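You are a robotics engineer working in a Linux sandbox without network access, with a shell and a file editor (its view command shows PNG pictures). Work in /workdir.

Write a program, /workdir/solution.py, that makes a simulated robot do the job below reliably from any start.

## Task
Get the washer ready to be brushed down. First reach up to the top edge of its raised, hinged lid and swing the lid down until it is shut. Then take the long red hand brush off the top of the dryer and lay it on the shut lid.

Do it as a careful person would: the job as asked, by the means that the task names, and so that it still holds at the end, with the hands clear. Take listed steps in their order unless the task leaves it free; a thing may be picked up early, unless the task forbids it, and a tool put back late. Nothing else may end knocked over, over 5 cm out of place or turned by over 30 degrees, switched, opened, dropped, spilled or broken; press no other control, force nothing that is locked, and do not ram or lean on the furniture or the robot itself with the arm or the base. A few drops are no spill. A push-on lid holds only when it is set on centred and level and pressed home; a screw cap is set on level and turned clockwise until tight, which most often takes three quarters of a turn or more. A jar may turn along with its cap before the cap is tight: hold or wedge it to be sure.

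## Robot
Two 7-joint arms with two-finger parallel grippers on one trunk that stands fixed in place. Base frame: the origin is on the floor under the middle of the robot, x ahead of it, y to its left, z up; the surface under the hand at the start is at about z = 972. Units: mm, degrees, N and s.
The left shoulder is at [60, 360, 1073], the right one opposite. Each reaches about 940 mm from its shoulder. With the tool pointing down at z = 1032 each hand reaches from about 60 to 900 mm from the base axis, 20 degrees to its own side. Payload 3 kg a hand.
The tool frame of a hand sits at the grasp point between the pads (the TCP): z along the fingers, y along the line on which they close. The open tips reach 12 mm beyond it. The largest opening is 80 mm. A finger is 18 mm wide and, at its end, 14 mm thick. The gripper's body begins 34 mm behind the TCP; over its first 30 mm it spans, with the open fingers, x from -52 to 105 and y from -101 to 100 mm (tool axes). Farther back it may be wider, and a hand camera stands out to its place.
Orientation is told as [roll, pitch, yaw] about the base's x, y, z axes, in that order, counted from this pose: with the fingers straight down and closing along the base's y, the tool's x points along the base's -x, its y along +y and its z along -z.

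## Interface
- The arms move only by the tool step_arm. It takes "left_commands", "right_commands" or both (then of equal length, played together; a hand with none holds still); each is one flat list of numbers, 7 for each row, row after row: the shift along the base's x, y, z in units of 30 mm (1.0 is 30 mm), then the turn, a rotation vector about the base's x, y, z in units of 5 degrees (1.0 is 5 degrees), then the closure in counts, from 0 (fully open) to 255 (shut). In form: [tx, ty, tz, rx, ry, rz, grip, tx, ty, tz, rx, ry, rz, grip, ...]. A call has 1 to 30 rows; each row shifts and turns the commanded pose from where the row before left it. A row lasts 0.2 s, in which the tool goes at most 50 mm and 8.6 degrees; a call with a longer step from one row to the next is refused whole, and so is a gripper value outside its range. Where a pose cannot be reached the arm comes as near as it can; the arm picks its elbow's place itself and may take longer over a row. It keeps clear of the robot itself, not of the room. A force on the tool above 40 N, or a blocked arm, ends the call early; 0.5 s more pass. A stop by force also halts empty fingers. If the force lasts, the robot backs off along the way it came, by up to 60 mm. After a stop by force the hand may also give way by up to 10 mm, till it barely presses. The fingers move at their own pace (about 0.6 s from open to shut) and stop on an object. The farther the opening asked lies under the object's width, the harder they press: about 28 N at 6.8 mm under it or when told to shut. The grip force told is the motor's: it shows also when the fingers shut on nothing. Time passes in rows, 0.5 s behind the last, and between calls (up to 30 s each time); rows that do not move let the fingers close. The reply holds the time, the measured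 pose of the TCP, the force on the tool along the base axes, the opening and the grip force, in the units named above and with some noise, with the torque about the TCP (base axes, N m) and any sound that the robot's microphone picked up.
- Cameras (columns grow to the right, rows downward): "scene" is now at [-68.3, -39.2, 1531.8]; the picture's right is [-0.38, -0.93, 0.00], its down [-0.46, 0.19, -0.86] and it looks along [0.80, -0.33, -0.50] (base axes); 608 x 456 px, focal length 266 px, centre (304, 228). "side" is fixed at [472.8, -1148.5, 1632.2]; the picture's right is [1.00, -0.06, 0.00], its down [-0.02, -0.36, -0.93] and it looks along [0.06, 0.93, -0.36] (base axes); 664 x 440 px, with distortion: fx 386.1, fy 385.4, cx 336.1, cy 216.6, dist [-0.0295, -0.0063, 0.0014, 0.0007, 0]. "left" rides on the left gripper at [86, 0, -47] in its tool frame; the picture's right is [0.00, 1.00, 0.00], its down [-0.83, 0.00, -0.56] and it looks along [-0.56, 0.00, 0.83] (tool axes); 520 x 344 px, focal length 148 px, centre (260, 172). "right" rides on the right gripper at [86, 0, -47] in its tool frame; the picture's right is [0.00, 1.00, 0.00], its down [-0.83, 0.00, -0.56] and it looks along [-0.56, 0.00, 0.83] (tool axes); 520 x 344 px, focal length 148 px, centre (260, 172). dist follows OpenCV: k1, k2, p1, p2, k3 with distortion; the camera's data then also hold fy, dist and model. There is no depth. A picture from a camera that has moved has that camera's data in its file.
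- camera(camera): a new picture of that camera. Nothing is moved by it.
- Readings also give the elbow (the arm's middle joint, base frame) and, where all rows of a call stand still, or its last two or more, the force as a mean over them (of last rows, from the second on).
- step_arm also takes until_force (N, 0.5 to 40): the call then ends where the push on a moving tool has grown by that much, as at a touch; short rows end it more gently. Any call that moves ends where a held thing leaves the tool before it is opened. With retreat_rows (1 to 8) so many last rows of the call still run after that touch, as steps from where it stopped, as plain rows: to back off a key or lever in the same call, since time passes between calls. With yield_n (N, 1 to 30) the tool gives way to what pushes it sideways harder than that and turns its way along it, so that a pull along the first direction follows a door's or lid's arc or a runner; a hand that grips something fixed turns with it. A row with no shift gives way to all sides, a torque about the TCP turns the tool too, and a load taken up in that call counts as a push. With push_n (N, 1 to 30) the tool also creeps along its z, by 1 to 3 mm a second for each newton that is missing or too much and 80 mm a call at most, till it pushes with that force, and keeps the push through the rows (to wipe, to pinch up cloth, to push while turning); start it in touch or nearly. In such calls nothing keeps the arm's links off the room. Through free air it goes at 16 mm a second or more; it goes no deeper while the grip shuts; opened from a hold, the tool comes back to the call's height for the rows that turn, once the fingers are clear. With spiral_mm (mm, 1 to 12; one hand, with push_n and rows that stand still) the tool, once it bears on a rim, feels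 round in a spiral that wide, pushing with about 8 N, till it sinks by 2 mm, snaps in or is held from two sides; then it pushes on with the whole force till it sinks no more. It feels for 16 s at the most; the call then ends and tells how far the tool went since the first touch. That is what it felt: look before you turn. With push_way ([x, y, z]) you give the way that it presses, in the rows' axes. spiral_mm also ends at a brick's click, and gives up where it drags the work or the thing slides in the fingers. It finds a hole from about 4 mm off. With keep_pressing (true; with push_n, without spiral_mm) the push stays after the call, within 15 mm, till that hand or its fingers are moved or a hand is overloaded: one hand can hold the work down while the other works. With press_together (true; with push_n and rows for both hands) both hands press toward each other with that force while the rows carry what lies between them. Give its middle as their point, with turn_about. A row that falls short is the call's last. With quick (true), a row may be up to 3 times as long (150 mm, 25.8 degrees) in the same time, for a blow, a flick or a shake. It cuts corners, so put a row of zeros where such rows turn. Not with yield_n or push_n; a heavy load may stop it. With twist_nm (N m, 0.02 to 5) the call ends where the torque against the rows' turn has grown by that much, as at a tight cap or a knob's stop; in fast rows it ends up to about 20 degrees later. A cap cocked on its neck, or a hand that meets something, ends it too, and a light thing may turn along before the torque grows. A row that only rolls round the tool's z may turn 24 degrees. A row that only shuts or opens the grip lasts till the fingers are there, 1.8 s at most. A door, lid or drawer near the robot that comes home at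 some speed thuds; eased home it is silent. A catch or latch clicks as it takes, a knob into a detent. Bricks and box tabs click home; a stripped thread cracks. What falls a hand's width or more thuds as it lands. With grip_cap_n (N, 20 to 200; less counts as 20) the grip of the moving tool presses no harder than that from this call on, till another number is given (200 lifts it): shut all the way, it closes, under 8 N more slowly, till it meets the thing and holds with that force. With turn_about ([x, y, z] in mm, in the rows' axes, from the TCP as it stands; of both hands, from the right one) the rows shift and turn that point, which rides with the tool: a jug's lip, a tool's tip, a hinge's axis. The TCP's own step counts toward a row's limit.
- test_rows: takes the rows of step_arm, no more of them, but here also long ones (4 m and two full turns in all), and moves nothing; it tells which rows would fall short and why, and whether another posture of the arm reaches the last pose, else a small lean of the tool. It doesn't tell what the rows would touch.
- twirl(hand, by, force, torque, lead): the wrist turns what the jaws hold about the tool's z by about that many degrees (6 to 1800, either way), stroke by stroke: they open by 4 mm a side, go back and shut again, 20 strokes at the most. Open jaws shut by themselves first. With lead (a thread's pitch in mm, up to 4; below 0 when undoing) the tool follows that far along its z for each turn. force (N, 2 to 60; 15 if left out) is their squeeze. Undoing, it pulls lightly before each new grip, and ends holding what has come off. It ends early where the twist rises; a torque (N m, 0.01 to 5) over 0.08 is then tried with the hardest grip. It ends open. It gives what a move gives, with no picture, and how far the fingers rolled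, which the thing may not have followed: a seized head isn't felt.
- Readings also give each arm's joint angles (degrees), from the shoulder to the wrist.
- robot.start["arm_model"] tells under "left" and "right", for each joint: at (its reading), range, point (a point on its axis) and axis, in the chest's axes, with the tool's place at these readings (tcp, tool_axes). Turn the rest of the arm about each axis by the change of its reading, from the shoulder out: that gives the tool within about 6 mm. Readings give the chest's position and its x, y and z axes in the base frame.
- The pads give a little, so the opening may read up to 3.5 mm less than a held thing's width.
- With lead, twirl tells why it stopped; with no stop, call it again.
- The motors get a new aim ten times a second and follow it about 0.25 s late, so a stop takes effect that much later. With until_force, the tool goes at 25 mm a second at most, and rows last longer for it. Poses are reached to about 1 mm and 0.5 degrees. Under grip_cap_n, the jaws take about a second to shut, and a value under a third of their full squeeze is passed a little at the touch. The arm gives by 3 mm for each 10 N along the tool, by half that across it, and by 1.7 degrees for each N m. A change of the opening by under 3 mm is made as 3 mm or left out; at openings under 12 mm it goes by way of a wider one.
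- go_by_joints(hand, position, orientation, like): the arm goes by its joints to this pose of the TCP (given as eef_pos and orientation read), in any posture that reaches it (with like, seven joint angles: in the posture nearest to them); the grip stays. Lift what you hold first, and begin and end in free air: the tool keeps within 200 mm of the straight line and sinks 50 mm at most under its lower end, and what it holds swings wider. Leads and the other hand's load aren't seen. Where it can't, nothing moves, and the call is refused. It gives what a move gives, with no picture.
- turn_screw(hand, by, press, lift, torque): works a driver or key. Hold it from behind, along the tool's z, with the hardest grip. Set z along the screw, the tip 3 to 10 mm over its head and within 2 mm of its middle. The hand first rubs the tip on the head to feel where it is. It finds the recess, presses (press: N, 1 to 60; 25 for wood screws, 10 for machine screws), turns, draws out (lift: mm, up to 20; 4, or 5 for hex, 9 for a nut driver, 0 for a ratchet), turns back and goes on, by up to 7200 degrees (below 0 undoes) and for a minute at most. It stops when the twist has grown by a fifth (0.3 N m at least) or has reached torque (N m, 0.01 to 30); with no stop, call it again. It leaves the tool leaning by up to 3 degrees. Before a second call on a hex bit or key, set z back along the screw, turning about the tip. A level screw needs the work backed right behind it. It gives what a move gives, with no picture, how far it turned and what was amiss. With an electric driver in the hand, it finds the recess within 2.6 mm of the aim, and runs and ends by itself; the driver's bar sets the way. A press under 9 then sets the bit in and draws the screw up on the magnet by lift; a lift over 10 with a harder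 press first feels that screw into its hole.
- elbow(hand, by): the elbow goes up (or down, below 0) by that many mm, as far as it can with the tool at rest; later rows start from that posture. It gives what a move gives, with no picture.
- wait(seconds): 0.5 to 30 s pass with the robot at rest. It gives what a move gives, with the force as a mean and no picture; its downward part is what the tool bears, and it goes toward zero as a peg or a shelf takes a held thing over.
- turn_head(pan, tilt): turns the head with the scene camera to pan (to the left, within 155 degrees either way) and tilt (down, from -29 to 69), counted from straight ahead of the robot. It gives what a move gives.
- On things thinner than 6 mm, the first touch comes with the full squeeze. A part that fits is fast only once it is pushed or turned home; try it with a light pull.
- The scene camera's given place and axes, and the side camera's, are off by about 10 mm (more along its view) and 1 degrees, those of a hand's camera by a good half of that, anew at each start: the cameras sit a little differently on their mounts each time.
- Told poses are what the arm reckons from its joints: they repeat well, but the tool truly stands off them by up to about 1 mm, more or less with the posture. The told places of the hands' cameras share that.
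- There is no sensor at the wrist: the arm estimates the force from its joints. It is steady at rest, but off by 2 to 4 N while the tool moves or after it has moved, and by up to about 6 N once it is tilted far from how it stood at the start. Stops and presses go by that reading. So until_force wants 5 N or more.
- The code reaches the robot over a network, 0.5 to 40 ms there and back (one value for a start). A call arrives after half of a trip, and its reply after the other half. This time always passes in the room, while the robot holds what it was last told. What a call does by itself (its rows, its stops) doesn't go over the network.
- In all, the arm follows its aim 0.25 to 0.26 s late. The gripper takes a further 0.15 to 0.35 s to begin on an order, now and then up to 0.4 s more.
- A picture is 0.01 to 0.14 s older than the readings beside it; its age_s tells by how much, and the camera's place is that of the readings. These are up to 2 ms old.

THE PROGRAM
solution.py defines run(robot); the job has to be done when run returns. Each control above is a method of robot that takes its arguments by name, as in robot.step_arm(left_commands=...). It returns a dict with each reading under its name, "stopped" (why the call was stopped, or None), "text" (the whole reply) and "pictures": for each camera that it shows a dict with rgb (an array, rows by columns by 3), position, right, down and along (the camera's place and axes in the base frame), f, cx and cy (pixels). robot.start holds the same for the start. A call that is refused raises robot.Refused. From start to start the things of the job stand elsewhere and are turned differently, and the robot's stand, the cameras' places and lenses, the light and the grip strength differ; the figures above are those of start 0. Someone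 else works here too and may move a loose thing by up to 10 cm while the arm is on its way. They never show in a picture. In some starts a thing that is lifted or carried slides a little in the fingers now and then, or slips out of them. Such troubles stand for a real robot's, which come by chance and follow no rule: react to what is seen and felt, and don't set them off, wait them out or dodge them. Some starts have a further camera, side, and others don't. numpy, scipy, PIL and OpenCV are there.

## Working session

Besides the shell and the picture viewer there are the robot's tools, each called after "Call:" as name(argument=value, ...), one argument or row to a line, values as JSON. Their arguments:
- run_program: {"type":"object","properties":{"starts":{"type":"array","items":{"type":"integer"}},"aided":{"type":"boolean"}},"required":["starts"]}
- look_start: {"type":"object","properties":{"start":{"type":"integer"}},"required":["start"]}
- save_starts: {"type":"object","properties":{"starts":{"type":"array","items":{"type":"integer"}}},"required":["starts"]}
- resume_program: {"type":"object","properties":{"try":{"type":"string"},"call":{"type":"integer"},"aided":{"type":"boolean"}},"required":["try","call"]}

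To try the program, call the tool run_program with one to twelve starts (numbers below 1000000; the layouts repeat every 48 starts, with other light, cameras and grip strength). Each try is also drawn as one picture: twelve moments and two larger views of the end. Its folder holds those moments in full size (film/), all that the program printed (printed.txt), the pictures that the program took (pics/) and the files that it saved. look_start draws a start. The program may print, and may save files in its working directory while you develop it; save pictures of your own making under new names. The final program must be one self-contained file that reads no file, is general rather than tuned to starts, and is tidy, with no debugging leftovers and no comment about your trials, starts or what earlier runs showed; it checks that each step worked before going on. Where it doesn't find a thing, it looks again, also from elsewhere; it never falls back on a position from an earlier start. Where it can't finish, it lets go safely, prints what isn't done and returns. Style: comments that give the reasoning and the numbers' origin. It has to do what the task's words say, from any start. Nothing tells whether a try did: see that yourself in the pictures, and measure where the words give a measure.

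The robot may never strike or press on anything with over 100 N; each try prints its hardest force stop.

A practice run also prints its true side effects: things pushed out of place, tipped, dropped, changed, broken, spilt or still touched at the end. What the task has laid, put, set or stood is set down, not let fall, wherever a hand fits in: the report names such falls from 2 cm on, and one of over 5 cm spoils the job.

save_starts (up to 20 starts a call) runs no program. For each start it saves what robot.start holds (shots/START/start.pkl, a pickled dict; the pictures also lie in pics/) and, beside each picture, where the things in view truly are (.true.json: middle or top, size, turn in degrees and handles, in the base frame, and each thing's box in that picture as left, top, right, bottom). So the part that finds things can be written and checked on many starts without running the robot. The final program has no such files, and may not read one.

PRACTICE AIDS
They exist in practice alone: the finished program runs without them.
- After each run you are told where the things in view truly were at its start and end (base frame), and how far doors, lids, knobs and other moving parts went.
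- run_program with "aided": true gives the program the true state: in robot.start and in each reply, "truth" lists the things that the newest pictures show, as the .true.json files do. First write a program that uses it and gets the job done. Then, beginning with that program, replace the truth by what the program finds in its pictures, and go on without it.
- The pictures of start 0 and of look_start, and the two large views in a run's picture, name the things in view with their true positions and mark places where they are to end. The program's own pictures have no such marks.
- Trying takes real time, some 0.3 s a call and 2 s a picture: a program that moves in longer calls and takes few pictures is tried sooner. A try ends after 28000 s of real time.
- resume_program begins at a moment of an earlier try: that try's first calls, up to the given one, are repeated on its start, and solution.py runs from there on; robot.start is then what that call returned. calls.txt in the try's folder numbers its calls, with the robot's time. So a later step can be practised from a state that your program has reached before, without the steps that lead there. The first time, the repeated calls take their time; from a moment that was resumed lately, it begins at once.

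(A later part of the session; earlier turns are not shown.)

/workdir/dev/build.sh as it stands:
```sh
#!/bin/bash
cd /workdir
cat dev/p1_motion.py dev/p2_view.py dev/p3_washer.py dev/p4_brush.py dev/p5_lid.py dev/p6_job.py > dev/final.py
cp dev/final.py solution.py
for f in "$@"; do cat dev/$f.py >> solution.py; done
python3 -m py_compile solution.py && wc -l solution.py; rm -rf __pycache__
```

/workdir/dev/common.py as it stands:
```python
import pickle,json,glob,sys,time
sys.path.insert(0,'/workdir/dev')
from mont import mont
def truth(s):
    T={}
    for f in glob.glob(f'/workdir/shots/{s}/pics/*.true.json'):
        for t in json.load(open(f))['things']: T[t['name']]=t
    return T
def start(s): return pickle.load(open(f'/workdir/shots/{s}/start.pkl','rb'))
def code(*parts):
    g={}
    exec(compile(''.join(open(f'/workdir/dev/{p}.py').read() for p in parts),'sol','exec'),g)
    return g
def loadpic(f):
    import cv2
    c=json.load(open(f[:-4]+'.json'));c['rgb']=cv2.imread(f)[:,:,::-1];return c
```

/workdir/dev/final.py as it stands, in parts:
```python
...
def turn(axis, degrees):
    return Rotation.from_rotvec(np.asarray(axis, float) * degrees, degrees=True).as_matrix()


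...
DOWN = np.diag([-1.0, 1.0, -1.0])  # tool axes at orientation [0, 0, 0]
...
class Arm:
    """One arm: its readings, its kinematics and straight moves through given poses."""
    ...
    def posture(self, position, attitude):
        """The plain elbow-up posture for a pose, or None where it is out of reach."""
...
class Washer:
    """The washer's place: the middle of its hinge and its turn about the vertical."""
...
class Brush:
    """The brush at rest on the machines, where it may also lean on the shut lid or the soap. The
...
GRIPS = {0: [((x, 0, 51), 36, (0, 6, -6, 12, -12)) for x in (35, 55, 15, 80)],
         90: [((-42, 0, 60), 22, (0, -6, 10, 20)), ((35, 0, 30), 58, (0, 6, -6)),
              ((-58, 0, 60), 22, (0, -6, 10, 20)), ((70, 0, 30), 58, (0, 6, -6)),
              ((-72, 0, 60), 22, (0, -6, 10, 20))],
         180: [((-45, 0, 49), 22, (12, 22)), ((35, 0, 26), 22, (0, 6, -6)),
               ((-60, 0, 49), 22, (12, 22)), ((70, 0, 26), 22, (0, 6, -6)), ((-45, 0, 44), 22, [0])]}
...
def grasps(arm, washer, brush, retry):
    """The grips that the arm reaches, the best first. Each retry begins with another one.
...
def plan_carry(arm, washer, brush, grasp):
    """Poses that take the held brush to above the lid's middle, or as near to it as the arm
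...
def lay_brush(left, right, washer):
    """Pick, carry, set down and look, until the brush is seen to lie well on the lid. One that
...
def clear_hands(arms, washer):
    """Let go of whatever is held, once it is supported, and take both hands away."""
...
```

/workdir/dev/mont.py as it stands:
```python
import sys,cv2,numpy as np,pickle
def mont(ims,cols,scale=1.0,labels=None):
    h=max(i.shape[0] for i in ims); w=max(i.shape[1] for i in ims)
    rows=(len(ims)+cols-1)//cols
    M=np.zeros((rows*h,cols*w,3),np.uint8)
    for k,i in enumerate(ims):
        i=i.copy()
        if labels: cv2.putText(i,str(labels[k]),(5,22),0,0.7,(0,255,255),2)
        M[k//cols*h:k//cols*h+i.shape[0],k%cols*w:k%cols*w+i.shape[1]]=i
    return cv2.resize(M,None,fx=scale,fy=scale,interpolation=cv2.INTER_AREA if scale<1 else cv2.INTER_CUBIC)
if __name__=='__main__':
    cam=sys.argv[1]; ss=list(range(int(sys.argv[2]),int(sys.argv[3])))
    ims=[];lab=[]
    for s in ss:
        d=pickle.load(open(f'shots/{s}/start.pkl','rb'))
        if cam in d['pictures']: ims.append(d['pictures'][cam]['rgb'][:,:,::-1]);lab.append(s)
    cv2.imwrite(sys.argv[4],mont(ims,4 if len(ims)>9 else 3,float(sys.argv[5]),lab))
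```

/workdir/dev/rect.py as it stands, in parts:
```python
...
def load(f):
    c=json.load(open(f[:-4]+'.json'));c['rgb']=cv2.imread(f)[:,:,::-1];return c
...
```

```bash
cd /workdir/dev; cat > t14.py <<'E'
from common import *
globals().update(code('p1_motion','p2_view','p3_washer','p4_brush','p5_lid','p6_job'))
np.set_printoptions(precision=0,suppress=True,linewidth=200)
E=lambda v:Rotation.from_matrix(v@DOWN).as_euler('xyz',degrees=True)
s=45
class Rb: start=start(s)
L,R=Arm(Rb,'left'),Arm(Rb,'right');T=truth(s);W=Washer(T['washer lid']['pivot'],0)
print(L.shoulder,R.shoulder)
B=T['hand brush'];c=np.array(B['centre']);d=c-np.array(B['handles'][0]);yaw=np.degrees(np.arctan2(d[1],d[0]))
b=Brush(W,c[0],c[1],yaw,0)
for arm in (R,L):
    gs=list(itertools.islice(grasps(arm,W,b,0),8));print(arm.name,len(gs))
    for g in gs: print(g.position,E(g.attitude),plan_carry(arm,W,b,g) is not None)
# reach map of the right arm over the lid
for yw in (0,45,75,90,120,180):
  print('yaw',yw)
  for y in range(150,480,40):
    print(y,''.join('#' if R.posture(np.array([x,y,1068.]),turn(Z,yw)@DOWN) is not None else '.' for x in range(200,720,20)))
E
python3 t14.py; cat ../runs/039_start38/printed.txt; ls ../runs/039_start38/pics
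```

```text
[  60.  360. 1073.] [  60. -360. 1073.]
right 8
[ 625. -222. 1023.] [ 0.  0. -9.] False
[ 625. -222. 1023.] [ 0. -6. -9.] False
[ 625. -222. 1023.] [-0.  6. -9.] False
[ 625. -222. 1023.] [ 4.  0. -9.] False
[ 606. -219. 1023.] [ 0.  0. -9.] False
[ 625. -222. 1023.] [  0.   0. 171.] False
[ 625. -222. 1023.] [  0. -12.  -9.] False
[ 625. -222. 1023.] [-0. 12. -9.] False
left 8
[ 625. -222. 1023.] [ -4. -12.  -9.] True
[ 606. -219. 1023.] [  0. -12.  -9.] True
[ 606. -219. 1023.] [-4. -6. -9.] True
[ 625. -222. 1023.] [ -8. -12.  -8.] True
[ 606. -219. 1023.] [ -4. -12.  -9.] True
[ 625. -222. 1023.] [  4.  12. 171.] True
[ 606. -219. 1023.] [  0.  12. 171.] True
[ 606. -219. 1023.] [-8. -6. -9.] True
yaw 0
150 #######################...
190 #####################.....
230 ##################........
270 ################..........
310 #############.............
350 #########.................
390 ###.......................
430 ..........................
470 ..........................
yaw 45
150 #######################...
190 #####################.....
230 ##################........
270 ################..........
310 #############.............
350 #########.................
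390 ###.......................
430 ..........................
470 ..........................
yaw 75
150 #######################...
190 #####################.....
230 ##################........
270 ################..........
310 #############.............
350 #########.................
390 ###.......................
430 ..........................
470 ..........................
yaw 90
150 #######################...
190 #####################.....
230 ##################........
270 ################..........
310 #############.............
350 #########.................
390 ###.......................
430 ..........................
470 ..........................
yaw 120
150 #######################...
190 #####################.....
230 ##################........
270 ################..........
310 #############.............
350 #########.................
390 ###.......................
430 ..........................
470 ..........................
yaw 180
150 #######################...
190 #####################.....
230 ##################........
270 ################..........
310 #############.............
350 #########.................
390 ###.......................
430 ..........................
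470 ..........................
Done: the lid is shut and the brush lies on it.
000_left.json
000_left.png
000_right.json
000_right.png
000_scene.json
000_scene.png
000_side.json
000_side.png
004_left.json
004_left.png
006_left.json
006_left.png
034_right.json
034_right.png
037_right.json
037_right.png
039_right.json
039_right.png
049_right.json
049_right.png
052_right.json
052_right.png
054_right.json
054_right.png
064_right.json
064_right.png
066_right.json
066_right.png
069_right.json
069_right.png
078_right.json
078_right.png
081_right.json
081_right.png
083_right.json
083_right.png
094_right.json
094_right.png
096_right.json
096_right.png
099_right.json
099_right.png
109_right.json
109_right.png
```

```bash
cd /workdir/dev; cat mont.py; python3 -c "
from mont import mont
import glob
fs=sorted(glob.glob('/workdir/runs/039_start38/pics/*_right.png'))[1:]
print(fs)
import cv2,numpy as np
ims=[cv2.putText(cv2.imread(f)[20:300,100:420].copy(),f[-13:-10],(5,20),0,0.7,(0,255,0),2) for f in fs]
while len(ims)%4: ims.append(ims[0]*0)
cv2.imwrite('/tmp/m38.png',np.vstack([np.hstack(ims[i:i+4]) for i in range(0,len(ims),4)]))
"; grep -v "^  .* left " ../runs/036_start36/log.txt | cut -c1-260 | tail -70
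```

```text
import sys,cv2,numpy as np,pickle
def mont(ims,cols,scale=1.0,labels=None):
    h=max(i.shape[0] for i in ims); w=max(i.shape[1] for i in ims)
    rows=(len(ims)+cols-1)//cols
    M=np.zeros((rows*h,cols*w,3),np.uint8)
    for k,i in enumerate(ims):
        i=i.copy()
        if labels: cv2.putText(i,str(labels[k]),(5,22),0,0.7,(0,255,255),2)
        M[k//cols*h:k//cols*h+i.shape[0],k%cols*w:k%cols*w+i.shape[1]]=i
    return cv2.resize(M,None,fx=scale,fy=scale,interpolation=cv2.INTER_AREA if scale<1 else cv2.INTER_CUBIC)
if __name__=='__main__':
    cam=sys.argv[1]; ss=list(range(int(sys.argv[2]),int(sys.argv[3])))
    ims=[];lab=[]
    for s in ss:
        d=pickle.load(open(f'shots/{s}/start.pkl','rb'))
        if cam in d['pictures']: ims.append(d['pictures'][cam]['rgb'][:,:,::-1]);lab.append(s)
    cv2.imwrite(sys.argv[4],mont(ims,4 if len(ims)>9 else 3,float(sys.argv[5]),lab))
['/workdir/runs/039_start38/pics/034_right.png', '/workdir/runs/039_start38/pics/037_right.png', '/workdir/runs/039_start38/pics/039_right.png', '/workdir/runs/039_start38/pics/049_right.png', '/workdir/runs/039_start38/pics/052_right.png', '/workdir/runs/039_start38/pics/054_right.png', '/workdir/runs/039_start38/pics/064_right.png', '/workdir/runs/039_start38/pics/066_right.png', '/workdir/runs/039_start38/pics/069_right.png', '/workdir/runs/039_start38/pics/078_right.png', '/workdir/runs/039_start38/pics/081_right.png', '/workdir/runs/039_start38/pics/083_right.png', '/workdir/runs/039_start38/pics/094_right.png', '/workdir/runs/039_start38/pics/096_right.png', '/workdir/runs/039_start38/pics/099_right.png', '/workdir/runs/039_start38/pics/109_right.png']grep: ../runs/036_start36/log.txt: No such file or directory
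```

View /tmp/m38.png

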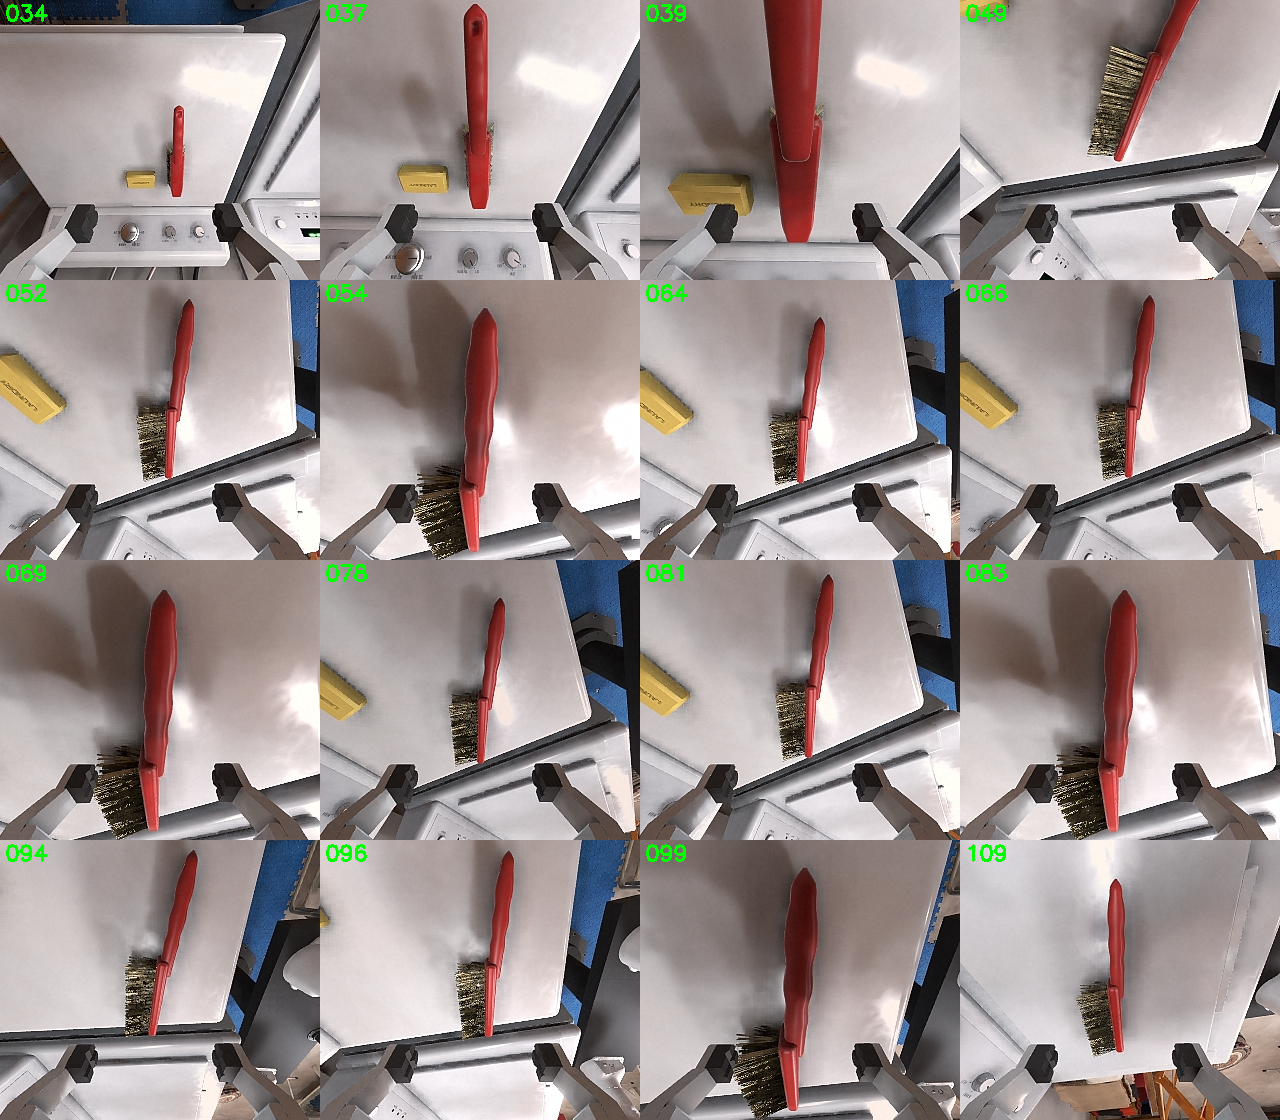

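```bash
cd /workdir; cat dev/x.py | head -40; cat > dev/x.py <<'E'

# ---- development only: resume on a lying brush
def run(robot):
    import pickle
    robot.start.setdefault("arm_model", pickle.load(open('/workdir/shots/38/start.pkl','rb'))["arm_model"]) if False else None
    print(list(robot.start))
    print(robot.start["text"])
E
cat dev/y.py
```

```text
def run(robot):
    left = Arm(robot, "left")
    print(robot.start['text'][:400])
    for cam in ('scene','left'):
        r=robot.camera(camera=cam)
        print([t for t in r.get('truth',[]) if t['name']=='washer lid'])

def run(robot):
    left, right = Arm(robot, "left"), Arm(robot, "right")
    washer = locate_washer(robot, left, right);shut_lid(left, washer);park(left, washer)
    rng=np.random.default_rng(int(abs(washer.hinge.sum())*100))
    def tr(tag):
        r=robot.camera(camera='right')
        b=[t for t in r.get('truth',[]) if t['name']=='hand brush']
        print('TRUTH',tag,[(washer.local(np.array(t['centre'])).round()+[0,0,12],t['yaw'],t['tilt']) for t in b],file=_LOG,flush=True)
    for k in range(4):
        try:
            way=None
            for t in range(8):
                go_to_lookout(right,washer,GAP_LOOKOUT);b=locate_brush(right,washer,right);way=pick_up(right,washer,b,t//2)
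                if way: break
            A=way[2][1];own=(way[-1][0]-washer.at([-201,0,0]))
            off=way[0][0]-b.foot
            yaw=rng.choice([-90,90])+rng.uniform(-50,50)
            sw=(yaw-b.yaw+90)%180-90
            A=turn(Z,sw)@way[1][1];p=washer.at([-250,rng.uniform(-370,-240),0])+turn(Z,sw)@off;p[2]=way[0][0][2]
            right.move(way[0],way[1],(p,A),speed=120)
            A=turn(turn(Z,b.yaw+sw)@X,rng.choice([0,14,-14,22,-22]))@A
            right.move((p,A));let_go(right,washer);tr('dropped')
            lay_brush(left,right,washer);tr('laid');park(left,washer)
        except Exception as e: print('FAILED',k,repr(e));print('TRUTH FAILED',repr(e),file=_LOG);clear_hands((left,right),washer)
```

```bash
cd /workdir; cat > dev/x.py <<'E'

def run(robot):
    left, right = Arm(robot, "left"), Arm(robot, "right")
    washer = Washer([838, 50, 984], 0)
    sa = robot.step_arm
    def logged(**k):
        r = sa(**k); print("     force", r["right_gripper_force"], r["right_moment"], r["stopped"], file=_LOG); return r
    robot.step_arm = logged
    lay_brush(left, right, washer)
    clear_hands((left, right), washer)
E
dev/build.sh dbg x
```

```text
1103 solution.py
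```

Call:
resume_program(
  try="039_start38",
  call=37,
)

```text
start 38: the program ran to its end; ended at 154 s after 53 calls; force stops 0; side effects: none; picture: runs/041_start38/film.png
truly, at the start (base frame, mm): washer lid middle [846.0, 49.0, 1189.0], turned to 92.0 degrees (shut 0.0, open 104.0); hand brush middle [664.0, -547.0, 1011.0], turned 3.0 degrees
truly, at the end (base frame, mm): washer lid middle [633.0, 49.0, 985.0], turned to -0.0 degrees (shut 0.0, open 104.0); hand brush middle [628.0, 56.0, 1010.0], turned 85.0 degrees; laundry soap bar middle [772.0, -650.0, 987.0], turned -90.0 degrees
truly, parts that move: washer lid turns from 0 (shut) to 104 (open) degrees: 92 at the start, -0 to 92 on the way, -0 at the end; dryer wrinkle care dial turns from 0 (shut) to 60 (open) degrees: 0 at the start, 0 to 0 on the way, 0 at the end; dryer heat dial turns from 0 (shut) to 120 (open) degrees: 0 at the start, 0 to 0 on the way, 0 at the end; dryer timer dial turns from 0 (shut) to 180 (open) degrees: -0 at the start, -0 to -0 on the way, -0 at the end; dryer start button slides from 0 (shut) to 5 (open) mm: -0 at the start, -0 to -0 on the way, -0 at the end; washer start button slides from 0 (shut) to 5 (open) mm: -0 at the start, -0 to -0 on the way, -0 at the end; dryer door turns from 0 (shut) to 115 (open) degrees: 0 at the start, 0 to 0 on the way, 0 at the end; washer cycle dial turns from 0 (shut) to 250 (open) degrees: 0 at the start, 0 to 0 on the way, 0 at the end
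```

```bash
cd /workdir; cut -c1-250 runs/041_start38/log.txt | sed 's/  */ /g' | grep -v find_mount | head -120
```

```text
search_brush -> (B([ 623. -525.9 972. ],60.7,-90) , 0.92) [1.2s]
plan_move -> (([ 577.1 -548.4 990. ], [ 0. 0. 61.], [ 0. 0. 61.], 22, 52), (([ 577.1 -548.4 1035. ], [ 0. 0. 61.]), ([ 577.1 -548.4 1035. ], [ 0. 0. 61.]), ([ 577.1 -548.4 1035. ], [ 0. 0. 91.]), ([ 608.5 7.6 1035. ], [ 0. 0. 91.]), ([ 608.
 78.0 right swing_to [ 614.5 -542.7 1151.5] err[ 1.3 0.7 -0.5] F[0.7, 1.3, -1.0] w79.7 q[-24 4 6 102 0 74 -79] 
search_brush -> (B([ 623.6 -523.7 972. ],60.4,-90) , 0.88) [0.9s]
plan_move -> (([ 577.7 -545.8 990. ], [ 0. 0. 60.], [ 0. 0. 60.], 22, 52), (([ 577.7 -545.8 1035. ], [ 0. 0. 60.]), ([ 577.7 -545.8 1035. ], [ 0. 0. 60.]), ([ 577.7 -545.8 1035. ], [ 0. 0. 90.]), ([ 608.3 7.8 1035. ], [ 0. 0. 90.]), ([ 608.
 force 0.1 [-0.21, -0.08, -0.07] None
 81.7 right move [ 577.9 -546.4 1035. ] err[ 0.2 -0.6 0. ] F[0.5, 1.5, 1.3] w79.7 q[-25 2 5 121 0 56 -80] 
fit_brush -> (B([ 622.6 -523.2 972. ],60.4,-90) , 0.86) [0.0s]
 force 0.1 [-0.18, -0.07, -0.03] None
 83.1 right move [ 577.9 -546.4 1035. ] err[ 0.2 -0.6 0. ] F[0.6, 1.4, 1.0] w51.8 q[-25 2 5 121 0 56 -80] 
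 force 0.0 [-0.06, -0.11, 0.01] None
 85.4 right move [ 577.4 -546.5 990. ] err[-0.3 -0.7 0. ] F[0.5, 0.6, 0.2] w51.8 q[-24 6 5 124 0 50 -80] 
 force 23.6 [-0.03, -0.08, -0.02] None
 86.9 right move [ 577.5 -546.5 990.1] err[-0.2 -0.7 0.1] F[0.7, 0.4, 0.4] w22.1 q[-24 6 5 124 0 50 -80] 
 force 0.1 [-0.06, -0.19, -0.07] stopped in row 3 (right hand): the held thing left the tool; the commanded pose is now the measured one
 88.3 right move [ 577.8 -546.3 1035.3] err[0. 0. 0.] F[0.3, 0.7, -0.5] w13.8 q[-24 2 4 121 0 56 -80] stopped in row 3 (right hand): the held thing left the tool; the commanded pose is now the measured one 
 force 0.0 [-0.07, -0.18, -0.07] None
 89.4 right move [ 577.9 -546.4 1035.3] err[ 0.1 -0.1 0. ] F[0.3, 0.8, -0.4] w13.8 q[-24 2 4 121 0 56 -80] 
 force 0.0 [-0.07, -0.18, -0.07] None
 90.7 right move [ 577.9 -546.4 1035.3] err[ 0.1 -0.1 0. ] F[0.4, 0.8, -0.4] w43.8 q[-24 2 4 121 0 56 -80] 
 force 0.0 [-0.17, -0.13, -0.08] None
 93.1 right move [ 577.4 -546.5 1151.8] err[-0.4 -0.2 -0.2] F[-0.3, 1.2, -0.1] w79.7 q[-24 -2 4 110 0 72 -80] 
carry -> False [0.0s]
search_brush -> (B([ 606.5 -519.8 972. ],57.4,-90) , 0.87) [0.9s]
plan_move -> (([ 559.4 -539.6 990. ], [ 0. 0. 57.], [ 0. 0. 57.], 22, 52), (([ 559.4 -539.6 1035. ], [ 0. 0. 57.]), ([ 559.4 -539.6 1035. ], [ 0. 0. 57.]), ([ 559.4 -539.6 1035. ], [ 0. 0. 87.]), ([ 606.1 9.4 1035. ], [ 0. 0. 87.]), ([ 606.
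 94.9 right swing_to [ 596.1 -536.4 1151.9] err[ 0.4 0.3 -0.1] F[0.3, 0.4, 0.9] w79.7 q[-23 0 5 106 0 74 -76] 
search_brush -> (B([ 606.3 -519.3 972. ],57.5,-90) , 0.88) [0.9s]
plan_move -> (([ 559.3 -539.1 990. ], [ 0. 0. 57.], [ 0. 0. 57.], 22, 52), (([ 559.3 -539.1 1035. ], [ 0. 0. 57.]), ([ 559.3 -539.1 1035. ], [ 0. 0. 57.]), ([ 559.3 -539.1 1035. ], [ 0. 0. 87.]), ([ 606.2 9.3 1035. ], [ 0. 0. 87.]), ([ 606.
 force 0.1 [-0.06, -0.1, 0.05] None
 97.8 right move [ 559.3 -539. 1035.1] err[0. 0.1 0.1] F[0.4, 0.5, 0.6] w79.7 q[-23 -1 3 125 0 56 -77] 
fit_brush -> (B([ 606.1 -518.3 972. ],57.5,-90) , 0.86) [0.1s]
 force 0.1 [-0.06, -0.1, 0.07] None
 99.3 right move [ 559.5 -539. 1035.1] err[0.2 0.1 0.1] F[0.3, 0.6, 0.3] w51.8 q[-23 -1 3 125 0 56 -77] 
 force 0.2 [-0.19, -0.22, 0.07] None
 101.6 right move [ 559.5 -539.3 990.5] err[ 0.2 -0.2 0.5] F[0.3, 1.9, 0.2] w51.8 q[-23 3 3 128 0 49 -77] 
 force 23.5 [-0.09, -0.23, 0.15] None
 102.9 right move [ 559.7 -539.3 990.6] err[ 0.4 -0.2 0.6] F[0.4, 1.5, 0.3] w22.1 q[-23 3 3 128 0 49 -77] 
 force 0.1 [-0.2, -0.24, -0.2] stopped in row 3 (right hand): the held thing left the tool; the commanded pose is now the measured one
 104.3 right move [ 559. -539.4 1035.1] err[0. 0. 0.] F[-0.3, 1.1, 0.1] w13.8 q[-23 -1 3 125 0 56 -77] stopped in row 3 (right hand): the held thing left the tool; the commanded pose is now the measured one 
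 force 0.1 [-0.23, -0.25, -0.2] None
 105.4 right move [ 559. -539.3 1034.9] err[ 0. 0.1 -0.2] F[-0.4, 1.3, -0.1] w13.8 q[-23 -1 3 125 0 56 -77] 
 force 0.1 [-0.21, -0.24, -0.19] None
 107.0 right move [ 559. -539.3 1034.9] err[ 0. 0.1 -0.2] F[-0.2, 1.2, 0.0] w43.8 q[-23 -1 3 125 0 56 -77] 
 force 0.1 [-0.18, 0.02, -0.01] None
 109.3 right move [ 559. -539.6 1151.8] err[ 0. -0.2 -0.2] F[0.9, 1.3, -0.5] w79.7 q[-22 -6 2 113 0 72 -78] 
carry -> False [0.0s]
search_brush -> (B([ 589.7 -515.3 972. ],57.2,-90) , 0.87) [0.9s]
plan_move -> (([ 542.6 -534.9 990. ], [ 0. 0. 57.], [ 0. 0. 57.], 22, 52), (([ 542.6 -534.9 1035. ], [ 0. 0. 57.]), ([ 542.6 -534.9 1035. ], [ 0. 0. 57.]), ([ 542.6 -534.9 1035. ], [ 0. 0. 87.]), ([ 606. 9.5 1035. ], [ 0. 0. 87.]), ([ 606.
 111.9 right swing_to [ 578.7 -531.9 1151.6] err[-0.2 0.2 -0.4] F[-0.4, 1.1, -0.5] w79.7 q[-22 -3 3 110 0 73 -76] 
search_brush -> (B([ 589.5 -515.3 972. ],57.2,-90) , 0.88) [0.9s]
plan_move -> (([ 542.4 -534.9 990. ], [ 0. 0. 57.], [ 0. 0. 57.], 22, 52), (([ 542.4 -534.9 1035. ], [ 0. 0. 57.]), ([ 542.4 -534.9 1035. ], [ 0. 0. 57.]), ([ 542.4 -534.9 1035. ], [ 0. 0. 87.]), ([ 606. 9.5 1035. ], [ 0. 0. 87.]), ([ 606.
 force 0.1 [-0.11, -0.01, 0.15] None
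 115.6 right move [ 542.3 -534.6 1035.7] err[-0.1 0.3 0.7] F[0.8, 1.3, 0.9] w79.7 q[-22 -4 2 128 0 55 -78] 
fit_brush -> (B([ 589.8 -513.6 972. ],57.0,-90) , 0.87) [0.1s]
 force 0.0 [-0.11, -0.02, 0.15] None
 117.0 right move [ 542.3 -534.5 1035.7] err[-0.1 0.4 0.7] F[0.7, 1.3, 1.0] w51.8 q[-22 -4 2 128 0 55 -78] 
 force 0.1 [-0.14, 0.0, 0.08] None
 119.3 right move [ 542.8 -534.5 990.7] err[0.4 0.4 0.7] F[0.9, 1.8, 1.1] w51.8 q[-22 0 2 131 0 49 -77] 
 force 23.1 [-0.15, -0.09, -0.04] None
 120.7 right move [ 542.8 -534.5 990.7] err[0.4 0.4 0.7] F[0.8, 2.2, 1.0] w22.1 q[-22 0 2 131 0 49 -77] 
 force 22.9 [-0.21, 0.01, -0.05] None
 121.8 right move [ 542.5 -534.8 1035. ] err[0.1 0.1 0. ] F[0.1, 1.1, -3.1] w22.1 q[-22 -4 2 128 0 55 -77] 
 force 0.2 [-0.22, -0.15, -0.11] stopped in row 8 (right hand): the held thing left the tool; the commanded pose is now the measured one
 123.6 right move [ 545.4 -508.9 1036.1] err[0. 0. 0.] F[-0.4, 1.9, -0.2] w13.8 q[ -19 -5 2 130 0 55 -104] stopped in row 8 (right hand): the held thing left the tool; the commanded pose is now the measured one 
 force 0.1 [-0.15, -0.11, -0.02] None
 124.7 right move [ 545.5 -508.8 1036. ] err[ 0.1 0.1 -0.1] F[0.6, 1.6, -0.1] w13.8 q[ -19 -5 2 130 0 55 -104] 
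 force 0.0 [-0.14, -0.11, -0.02] None
 126.0 right move [ 545.5 -508.9 1036. ] err[ 0.1 0. -0.1] F[0.6, 1.5, 0.0] w43.8 q[ -19 -5 2 130 0 55 -104] 
 force 0.0 [-0.19, -0.22, -0.1] None
 128.3 right move [ 545.3 -508.9 1151.4] err[-0.1 0. -0.6] F[0.0, 0.5, 0.6] w79.7 q[ -18 -10 1 118 0 72 -104] 
carry -> False [0.0s]
search_brush -> (B([ 561.4 -499. 972. ],80.8,-90) , 0.88) [0.8s]
plan_move -> (([ 526.1 -535.8 990. ], [ 0. 0. 81.], [ 0. 0. 81.], 22, 52), (([ 526.1 -535.8 1035. ], [ 0. 0. 81.]), ([ 526.1 -535.8 1035. ], [ 0. 0. 81.]), ([ 526.1 -535.8 1035. ], [ 0. 0. 81.]), ([ 601.7 13.2 1035. ], [ 0. 0. 81.]), ([ 601.
 130.1 right swing_to [ 558.3 -518.7 1152.1] err[ 0.1 -0. 0.1] F[0.5, 0.7, -0.5] w79.7 q[-19 -7 1 114 0 72 -99] 
search_brush -> (B([ 561.1 -499.4 972. ],80.8,-90) , 0.88) [0.8s]
plan_move -> (([ 525.8 -536.2 990. ], [ 0. 0. 81.], [ 0. 0. 81.], 22, 52), (([ 525.8 -536.2 1035. ], [ 0. 0. 81.]), ([ 525.8 -536.2 1035. ], [ 0. 0. 81.]), ([ 525.8 -536.2 1035. ], [ 0. 0. 81.]), ([ 601.6 13.2 1035. ], [ 0. 0. 81.]), ([ 601.
 force 0.0 [0.01, -0.1, -0.04] None
 132.9 right move [ 526.1 -536.3 1035.4] err[ 0.3 -0.1 0.4] F[0.5, 1.1, 0.8] w79.7 q[ -20 -6 -1 131 0 55 -102] 
fit_brush -> (B([ 560.7 -498.6 972. ],80.6,-90) , 0.85) [0.1s]
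 force 0.0 [0.01, -0.11, -0.05] None
 134.4 right move [ 526.1 -536.2 1035.5] err[ 0.3 -0. 0.5] F[0.4, 1.0, 0.9] w51.8 q[ -20 -6 -1 131 0 55 -102] 
 force 0.1 [-0.1, -0.18, 0.1] None
 136.7 right move [ 525.6 -536.2 990.4] err[-0.2 -0. 0.4] F[0.3, 0.8, 0.4] w51.8 q[ -20 -2 -1 134 0 48 -102] 
 force 22.7 [-0.04, -0.18, 0.02] None
 138.0 right move [ 525.7 -536.2 990.4] err[-0.1 -0. 0.4] F[0.6, 0.7, 0.4] w22.1 q[ -20 -2 -1 134 0 48 -102] 
 force 23.9 [-0.18, 0.02, -0.24] None
 139.1 right move [ 526.3 -536.6 1035.5] err[ 0.5 -0.4 0.5] F[0.4, 0.6, -2.9] w22.1 q[ -19 -6 -1 131 0 55 -101] 
 force 23.4 [-0.2, -0.18, 0.01] None
 144.8 right move [ 602.7 13.7 1035.2] err[1.1 0.5 0.2] F[0.8, 0.9, -3.9] w22.1 q[ 14 23 24 95 -10 64 -40] 
 force 23.2 [-0.17, -0.07, -0.09] stopped in row 2 (right hand): the force on the tool changed by as much as was asked; the commanded pose now lies on the row's line, as far along as the tool got
 146.9 right move [ 603.1 14.1 1010.1] err[0. 0. 0.] F[-0.1, 0.5, -2.3] w22.1 q[ 14 24 24 97 -11 61 -40] stopped in row 2 (right hand): the force on the tool changed by as much as was asked; the commanded pose now l 
set_down -> True [0.0s]
 force 0.0 [-0.05, -0.03, -0.02] None
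 148.2 right move [ 602.7 13.4 1010.3] err[-0.4 -0.7 0.2] F[0.4, 1.1, 0.4] w51.8 q[ 14 24 24 97 -11 61 -40] 
 force 0.1 [0.03, -0.11, -0.21] None
 150.7 right move [ 603. 13. 1152.3] err[-0.1 -1.1 0.3] F[0.0, -0.1, 0.5] w79.7 q[ 14 20 25 82 -8 80 -42] 
carry -> True [0.0s]
search_brush -> (B([635.2 51.6 972. ],84.4,-90) , 0.88) [0.7s]
 152.2 left swing_to [ 339.9 550.4 1373.1] err[0. 0.4 0.1] F[-0.4, 1.4, -1.1] w79.7 q[-32 -31 -1 103 0 108 -33] 
 154.1 right swing_to [ 507.1 -591.4 1274.4] err[-0.9 -1.4 0.4] F[1.0, 0.7, -0.2] w79.7 q[-27 -9 -1 99 0 90 -27] 
```

```bash
cd /workdir; cat >> dev/x.py <<'E'
GRIPS[90][0], GRIPS[90][1] = GRIPS[90][1], GRIPS[90][0]
E
dev/build.sh dbg x
```

```text
1104 solution.py
```

Call:
resume_program(
  try="039_start38",
  call=37,
)

```text
start 38: the program ran to its end; ended at 104 s after 16 calls; force stops 0; side effects: none; picture: runs/042_start38/film.png
truly, at the start (base frame, mm): washer lid middle [846.0, 49.0, 1189.0], turned to 92.0 degrees (shut 0.0, open 104.0); hand brush middle [664.0, -547.0, 1011.0], turned 3.0 degrees
truly, at the end (base frame, mm): washer lid middle [633.0, 49.0, 985.0], turned to -0.0 degrees (shut 0.0, open 104.0); hand brush middle [629.0, 53.0, 1010.0], turned 91.0 degrees; laundry soap bar middle [772.0, -650.0, 987.0], turned -90.0 degrees
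truly, parts that move: washer lid turns from 0 (shut) to 104 (open) degrees: 92 at the start, -0 to 92 on the way, -0 at the end; dryer heat dial turns from 0 (shut) to 120 (open) degrees: 0 at the start, 0 to 0 on the way, 0 at the end; dryer wrinkle care dial turns from 0 (shut) to 60 (open) degrees: 0 at the start, 0 to 0 on the way, 0 at the end; washer start button slides from 0 (shut) to 5 (open) mm: -0 at the start, -0 to -0 on the way, -0 at the end; dryer timer dial turns from 0 (shut) to 180 (open) degrees: -0 at the start, -0 to -0 on the way, -0 at the end; washer cycle dial turns from 0 (shut) to 250 (open) degrees: 0 at the start, 0 to 0 on the way, 0 at the end; washer temperature dial turns from 0 (shut) to 120 (open) degrees: 0 at the start, 0 to 0 on the way, 0 at the end; washer load size dial turns from 0 (shut) to 120 (open) degrees: 60 at the start, 60 to 60 on the way, 60 at the end
```

```bash
cd /workdir; d=$(ls -d runs/*_start38 | tail -1); echo $d; grep -v "plan_move\|find_mount\|swing_to\|^     force 0" $d/log.txt | sed 's/  */ /g; s/err\[[^]]*\]//; s/q\[[^]]*\]//' | cut -c1-150 | head -70
```

```text
runs/042_start38
search_brush -> (B([ 623.4 -525.2 972. ],60.6,-90) , 0.92) [1.2s]
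search_brush -> (B([ 623.4 -524. 972. ],60.5,-90) , 0.87) [0.9s]
 81.7 right move [ 641.6 -494.4 1035.2]  F[0.1, 0.8, -0.3] w79.7  
fit_brush -> (B([ 620.6 -525.7 972. ],60.7,-90) , 0.90) [0.1s]
 84.2 right move [ 642.1 -494.3 990.4]  F[1.2, 1.4, -0.1] w79.7  
 force 27.9 [-0.25, 0.01, 0.08] None
 85.5 right move [ 642.1 -494.2 990.5]  F[0.4, 1.5, 0.2] w60.8  
 force 27.6 [0.01, 0.04, -0.11] None
 86.7 right move [ 641.4 -494.5 1034.8]  F[1.1, 1.6, -3.6] w60.8  
 force 27.7 [0.12, -0.12, -0.21] None
 force 28.1 [-0.21, -0.15, 0.09] None
 94.1 right move [ 636.7 85.5 1034.8]  F[0.2, 1.0, -2.4] w60.8  
 force 27.6 [-0.11, -0.07, 0.07] stopped in row 2 (right hand): the force on the tool changed by as much as was asked; the commanded pose now lies on 
 96.1 right move [ 636.8 85.5 1010. ]  F[0.6, 2.2, -1.2] w60.8  stopped in row 2 (right hand): the force on the tool changed by as much as was asked; 
set_down -> True [0.0s]
 97.4 right move [ 636.8 85.5 1010. ]  F[0.6, 2.2, 0.7] w79.7  
 100.0 right move [ 636.6 85.4 1151.9]  F[0.0, 0.5, -1.0] w79.7  
carry -> True [0.0s]
search_brush -> (B([636.4 49. 972. ],90.3,-90) , 0.90) [0.8s]
```

```bash
cd /workdir; sed -i '$d' dev/x.py; cat >> dev/x.py <<'E'
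_so = Arm.set_opening
def _set(self, opening):
    if opening == 14:
        for o in (18, 14, 10, 6, 0): _so(self, o)
        self.opening = 0
    else: _so(self, opening)
Arm.set_opening = _set
E
dev/build.sh dbg x
```

```text
1110 solution.py
```

Call:
resume_program(
  try="039_start38",
  call=37,
)

```text
start 38: the program ran to its end; ended at 127 s after 36 calls; force stops 0; side effects: none; picture: runs/043_start38/film.png
truly, at the start (base frame, mm): washer lid middle [846.0, 49.0, 1189.0], turned to 92.0 degrees (shut 0.0, open 104.0); hand brush middle [664.0, -547.0, 1011.0], turned 3.0 degrees
truly, at the end (base frame, mm): washer lid middle [633.0, 49.0, 985.0], turned to -0.0 degrees (shut 0.0, open 104.0); hand brush middle [626.0, 56.0, 1010.0], turned 83.0 degrees; laundry soap bar middle [772.0, -650.0, 987.0], turned -90.0 degrees
truly, parts that move: washer lid turns from 0 (shut) to 104 (open) degrees: 92 at the start, -0 to 92 on the way, -0 at the end; dryer heat dial turns from 0 (shut) to 120 (open) degrees: 0 at the start, 0 to 0 on the way, 0 at the end; dryer wrinkle care dial turns from 0 (shut) to 60 (open) degrees: 0 at the start, 0 to 0 on the way, 0 at the end; washer start button slides from 0 (shut) to 5 (open) mm: -0 at the start, -0 to -0 on the way, -0 at the end; dryer timer dial turns from 0 (shut) to 180 (open) degrees: -0 at the start, -0 to -0 on the way, -0 at the end; dryer door turns from 0 (shut) to 115 (open) degrees: 0 at the start, 0 to 0 on the way, 0 at the end; washer cycle dial turns from 0 (shut) to 250 (open) degrees: 0 at the start, 0 to 0 on the way, 0 at the end; washer temperature dial turns from 0 (shut) to 120 (open) degrees: 0 at the start, 0 to 0 on the way, 0 at the end
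```

```bash
cd /workdir; d=$(ls -d runs/*_start38 | tail -1); echo $d; grep -v "plan_move\|find_mount\|swing_to\|^     force 0" $d/log.txt | sed 's/  */ /g; s/err\[[^]]*\]//; s/q\[[^]]*\]//' | cut -c1-150 | head -50
```

```text
runs/043_start38
search_brush -> (B([ 623.4 -525.2 972. ],60.6,-90) , 0.92) [1.1s]
search_brush -> (B([ 622.9 -524.7 972. ],60.5,-90) , 0.88) [0.9s]
 80.1 right move [ 576.9 -547.1 1035.2]  F[0.1, 1.5, 0.3] w79.7  
fit_brush -> (B([ 622.9 -523.4 972. ],60.3,-90) , 0.85) [0.1s]
 81.6 right move [ 577. -547.2 1035.2]  F[0.2, 1.4, 0.3] w51.8  
 83.9 right move [ 577.1 -546.9 990.6]  F[0.3, 1.3, 0.3] w51.8  
 force 16.7 [-0.14, -0.16, 0.02] None
 85.9 right move [ 577.1 -547. 990.2]  F[-0.3, 0.9, 0.8] w22.1  
 force 27.7 [-0.09, -0.23, 0.04] None
 87.4 right move [ 577.1 -547. 990.2]  F[-0.3, 0.7, 0.7] w22.1  
 force 28.1 [-0.14, -0.23, 0.07] None
 88.3 right move [ 577.1 -546.9 990.2]  F[-1.2, 0.5, 1.0] w22.1  
 force 28.3 [-0.24, -0.2, 0.11] None
 89.2 right move [ 577.1 -546.9 990.2]  F[-1.0, 1.2, 0.8] w22.1  
 force 28.0 [-0.24, -0.08, 0.05] None
 90.1 right move [ 577.1 -546.9 990.2]  F[-0.4, 0.3, 0.5] w22.1  
 91.3 right move [ 577.1 -546.9 1035.3]  F[0.5, -0.4, -1.0] w6.4  stopped in row 3 (right hand): the held thing left the tool; the commanded pose is n
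 force 22.0 [0.02, -0.21, -0.25] None
 92.4 right move [ 577.1 -546.9 1035.3]  F[0.6, -0.3, -0.8] w0.0  
 93.8 right move [ 577.1 -547. 1035.3]  F[0.5, -0.4, -0.9] w30.1  
 96.1 right move [ 576.7 -546.7 1152.2]  F[0.5, 1.5, -0.5] w80.0  
carry -> False [0.0s]
search_brush -> (B([ 620.3 -522.7 972. ],63.8,-90) , 0.86) [0.8s]
search_brush -> (B([ 620.3 -522.8 972. ],63.6,-90) , 0.87) [0.9s]
 100.8 right move [ 575. -548.1 1034.8]  F[1.7, 1.6, 0.0] w80.0  
fit_brush -> (B([ 620.5 -521.8 972. ],63.5,-90) , 0.86) [0.1s]
 102.3 right move [ 575.3 -547.7 1035.2]  F[1.6, 1.3, -0.6] w51.8  
 104.6 right move [ 575.6 -547.4 990.6]  F[-0.8, 1.4, 0.8] w51.8  
 force 16.8 [-0.25, -0.21, 0.25] None
 106.4 right move [ 575.8 -547.5 990.3]  F[-0.7, 1.1, 0.7] w22.1  
 force 28.4 [-0.26, -0.15, 0.25] None
 107.9 right move [ 575.8 -547.4 990.3]  F[-0.8, 1.6, 0.5] w22.1  
 force 28.0 [-0.25, -0.12, 0.26] None
 108.8 right move [ 575.8 -547.4 990.3]  F[-1.0, 0.8, 0.6] w22.1  
 force 28.2 [-0.29, -0.16, 0.31] None
 109.7 right move [ 575.8 -547.4 990.3]  F[-0.7, 1.1, 0.5] w22.1  
 force 28.3 [0.1, -0.19, 0.36] None
 110.6 right move [ 575.8 -547.4 990.3]  F[-0.8, 1.4, 0.9] w22.1  
 force 28.4 [-0.22, 0.01, -0.04] None
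 111.8 right move [ 575.5 -548.1 1034.8]  F[0.4, 0.1, -2.4] w22.1  
 force 27.8 [-0.19, -0.16, -0.1] None
 117.9 right move [ 599.7 13.2 1035.4]  F[1.5, 0.7, -2.8] w22.1  
 force 28.1 [-0.19, -0.13, -0.03] stopped in row 2 (right hand): the force on the tool changed by as much as was asked; the commanded pose now lies on
 119.9 right move [ 599.7 14.2 1009.9]  F[0.1, 0.5, -2.0] w22.1  stopped in row 2 (right hand): the force on the tool changed by as much as was asked;
set_down -> True [0.0s]
 121.2 right move [ 599.8 14.2 1010. ]  F[0.0, 1.3, 0.0] w51.8  
 123.8 right move [ 599.1 13.6 1151.8]  F[-0.5, 1.2, -0.2] w80.0  
carry -> True [0.0s]
search_brush -> (B([633.7 52. 972. ],82.0,-90) , 0.88) [0.7s]
```

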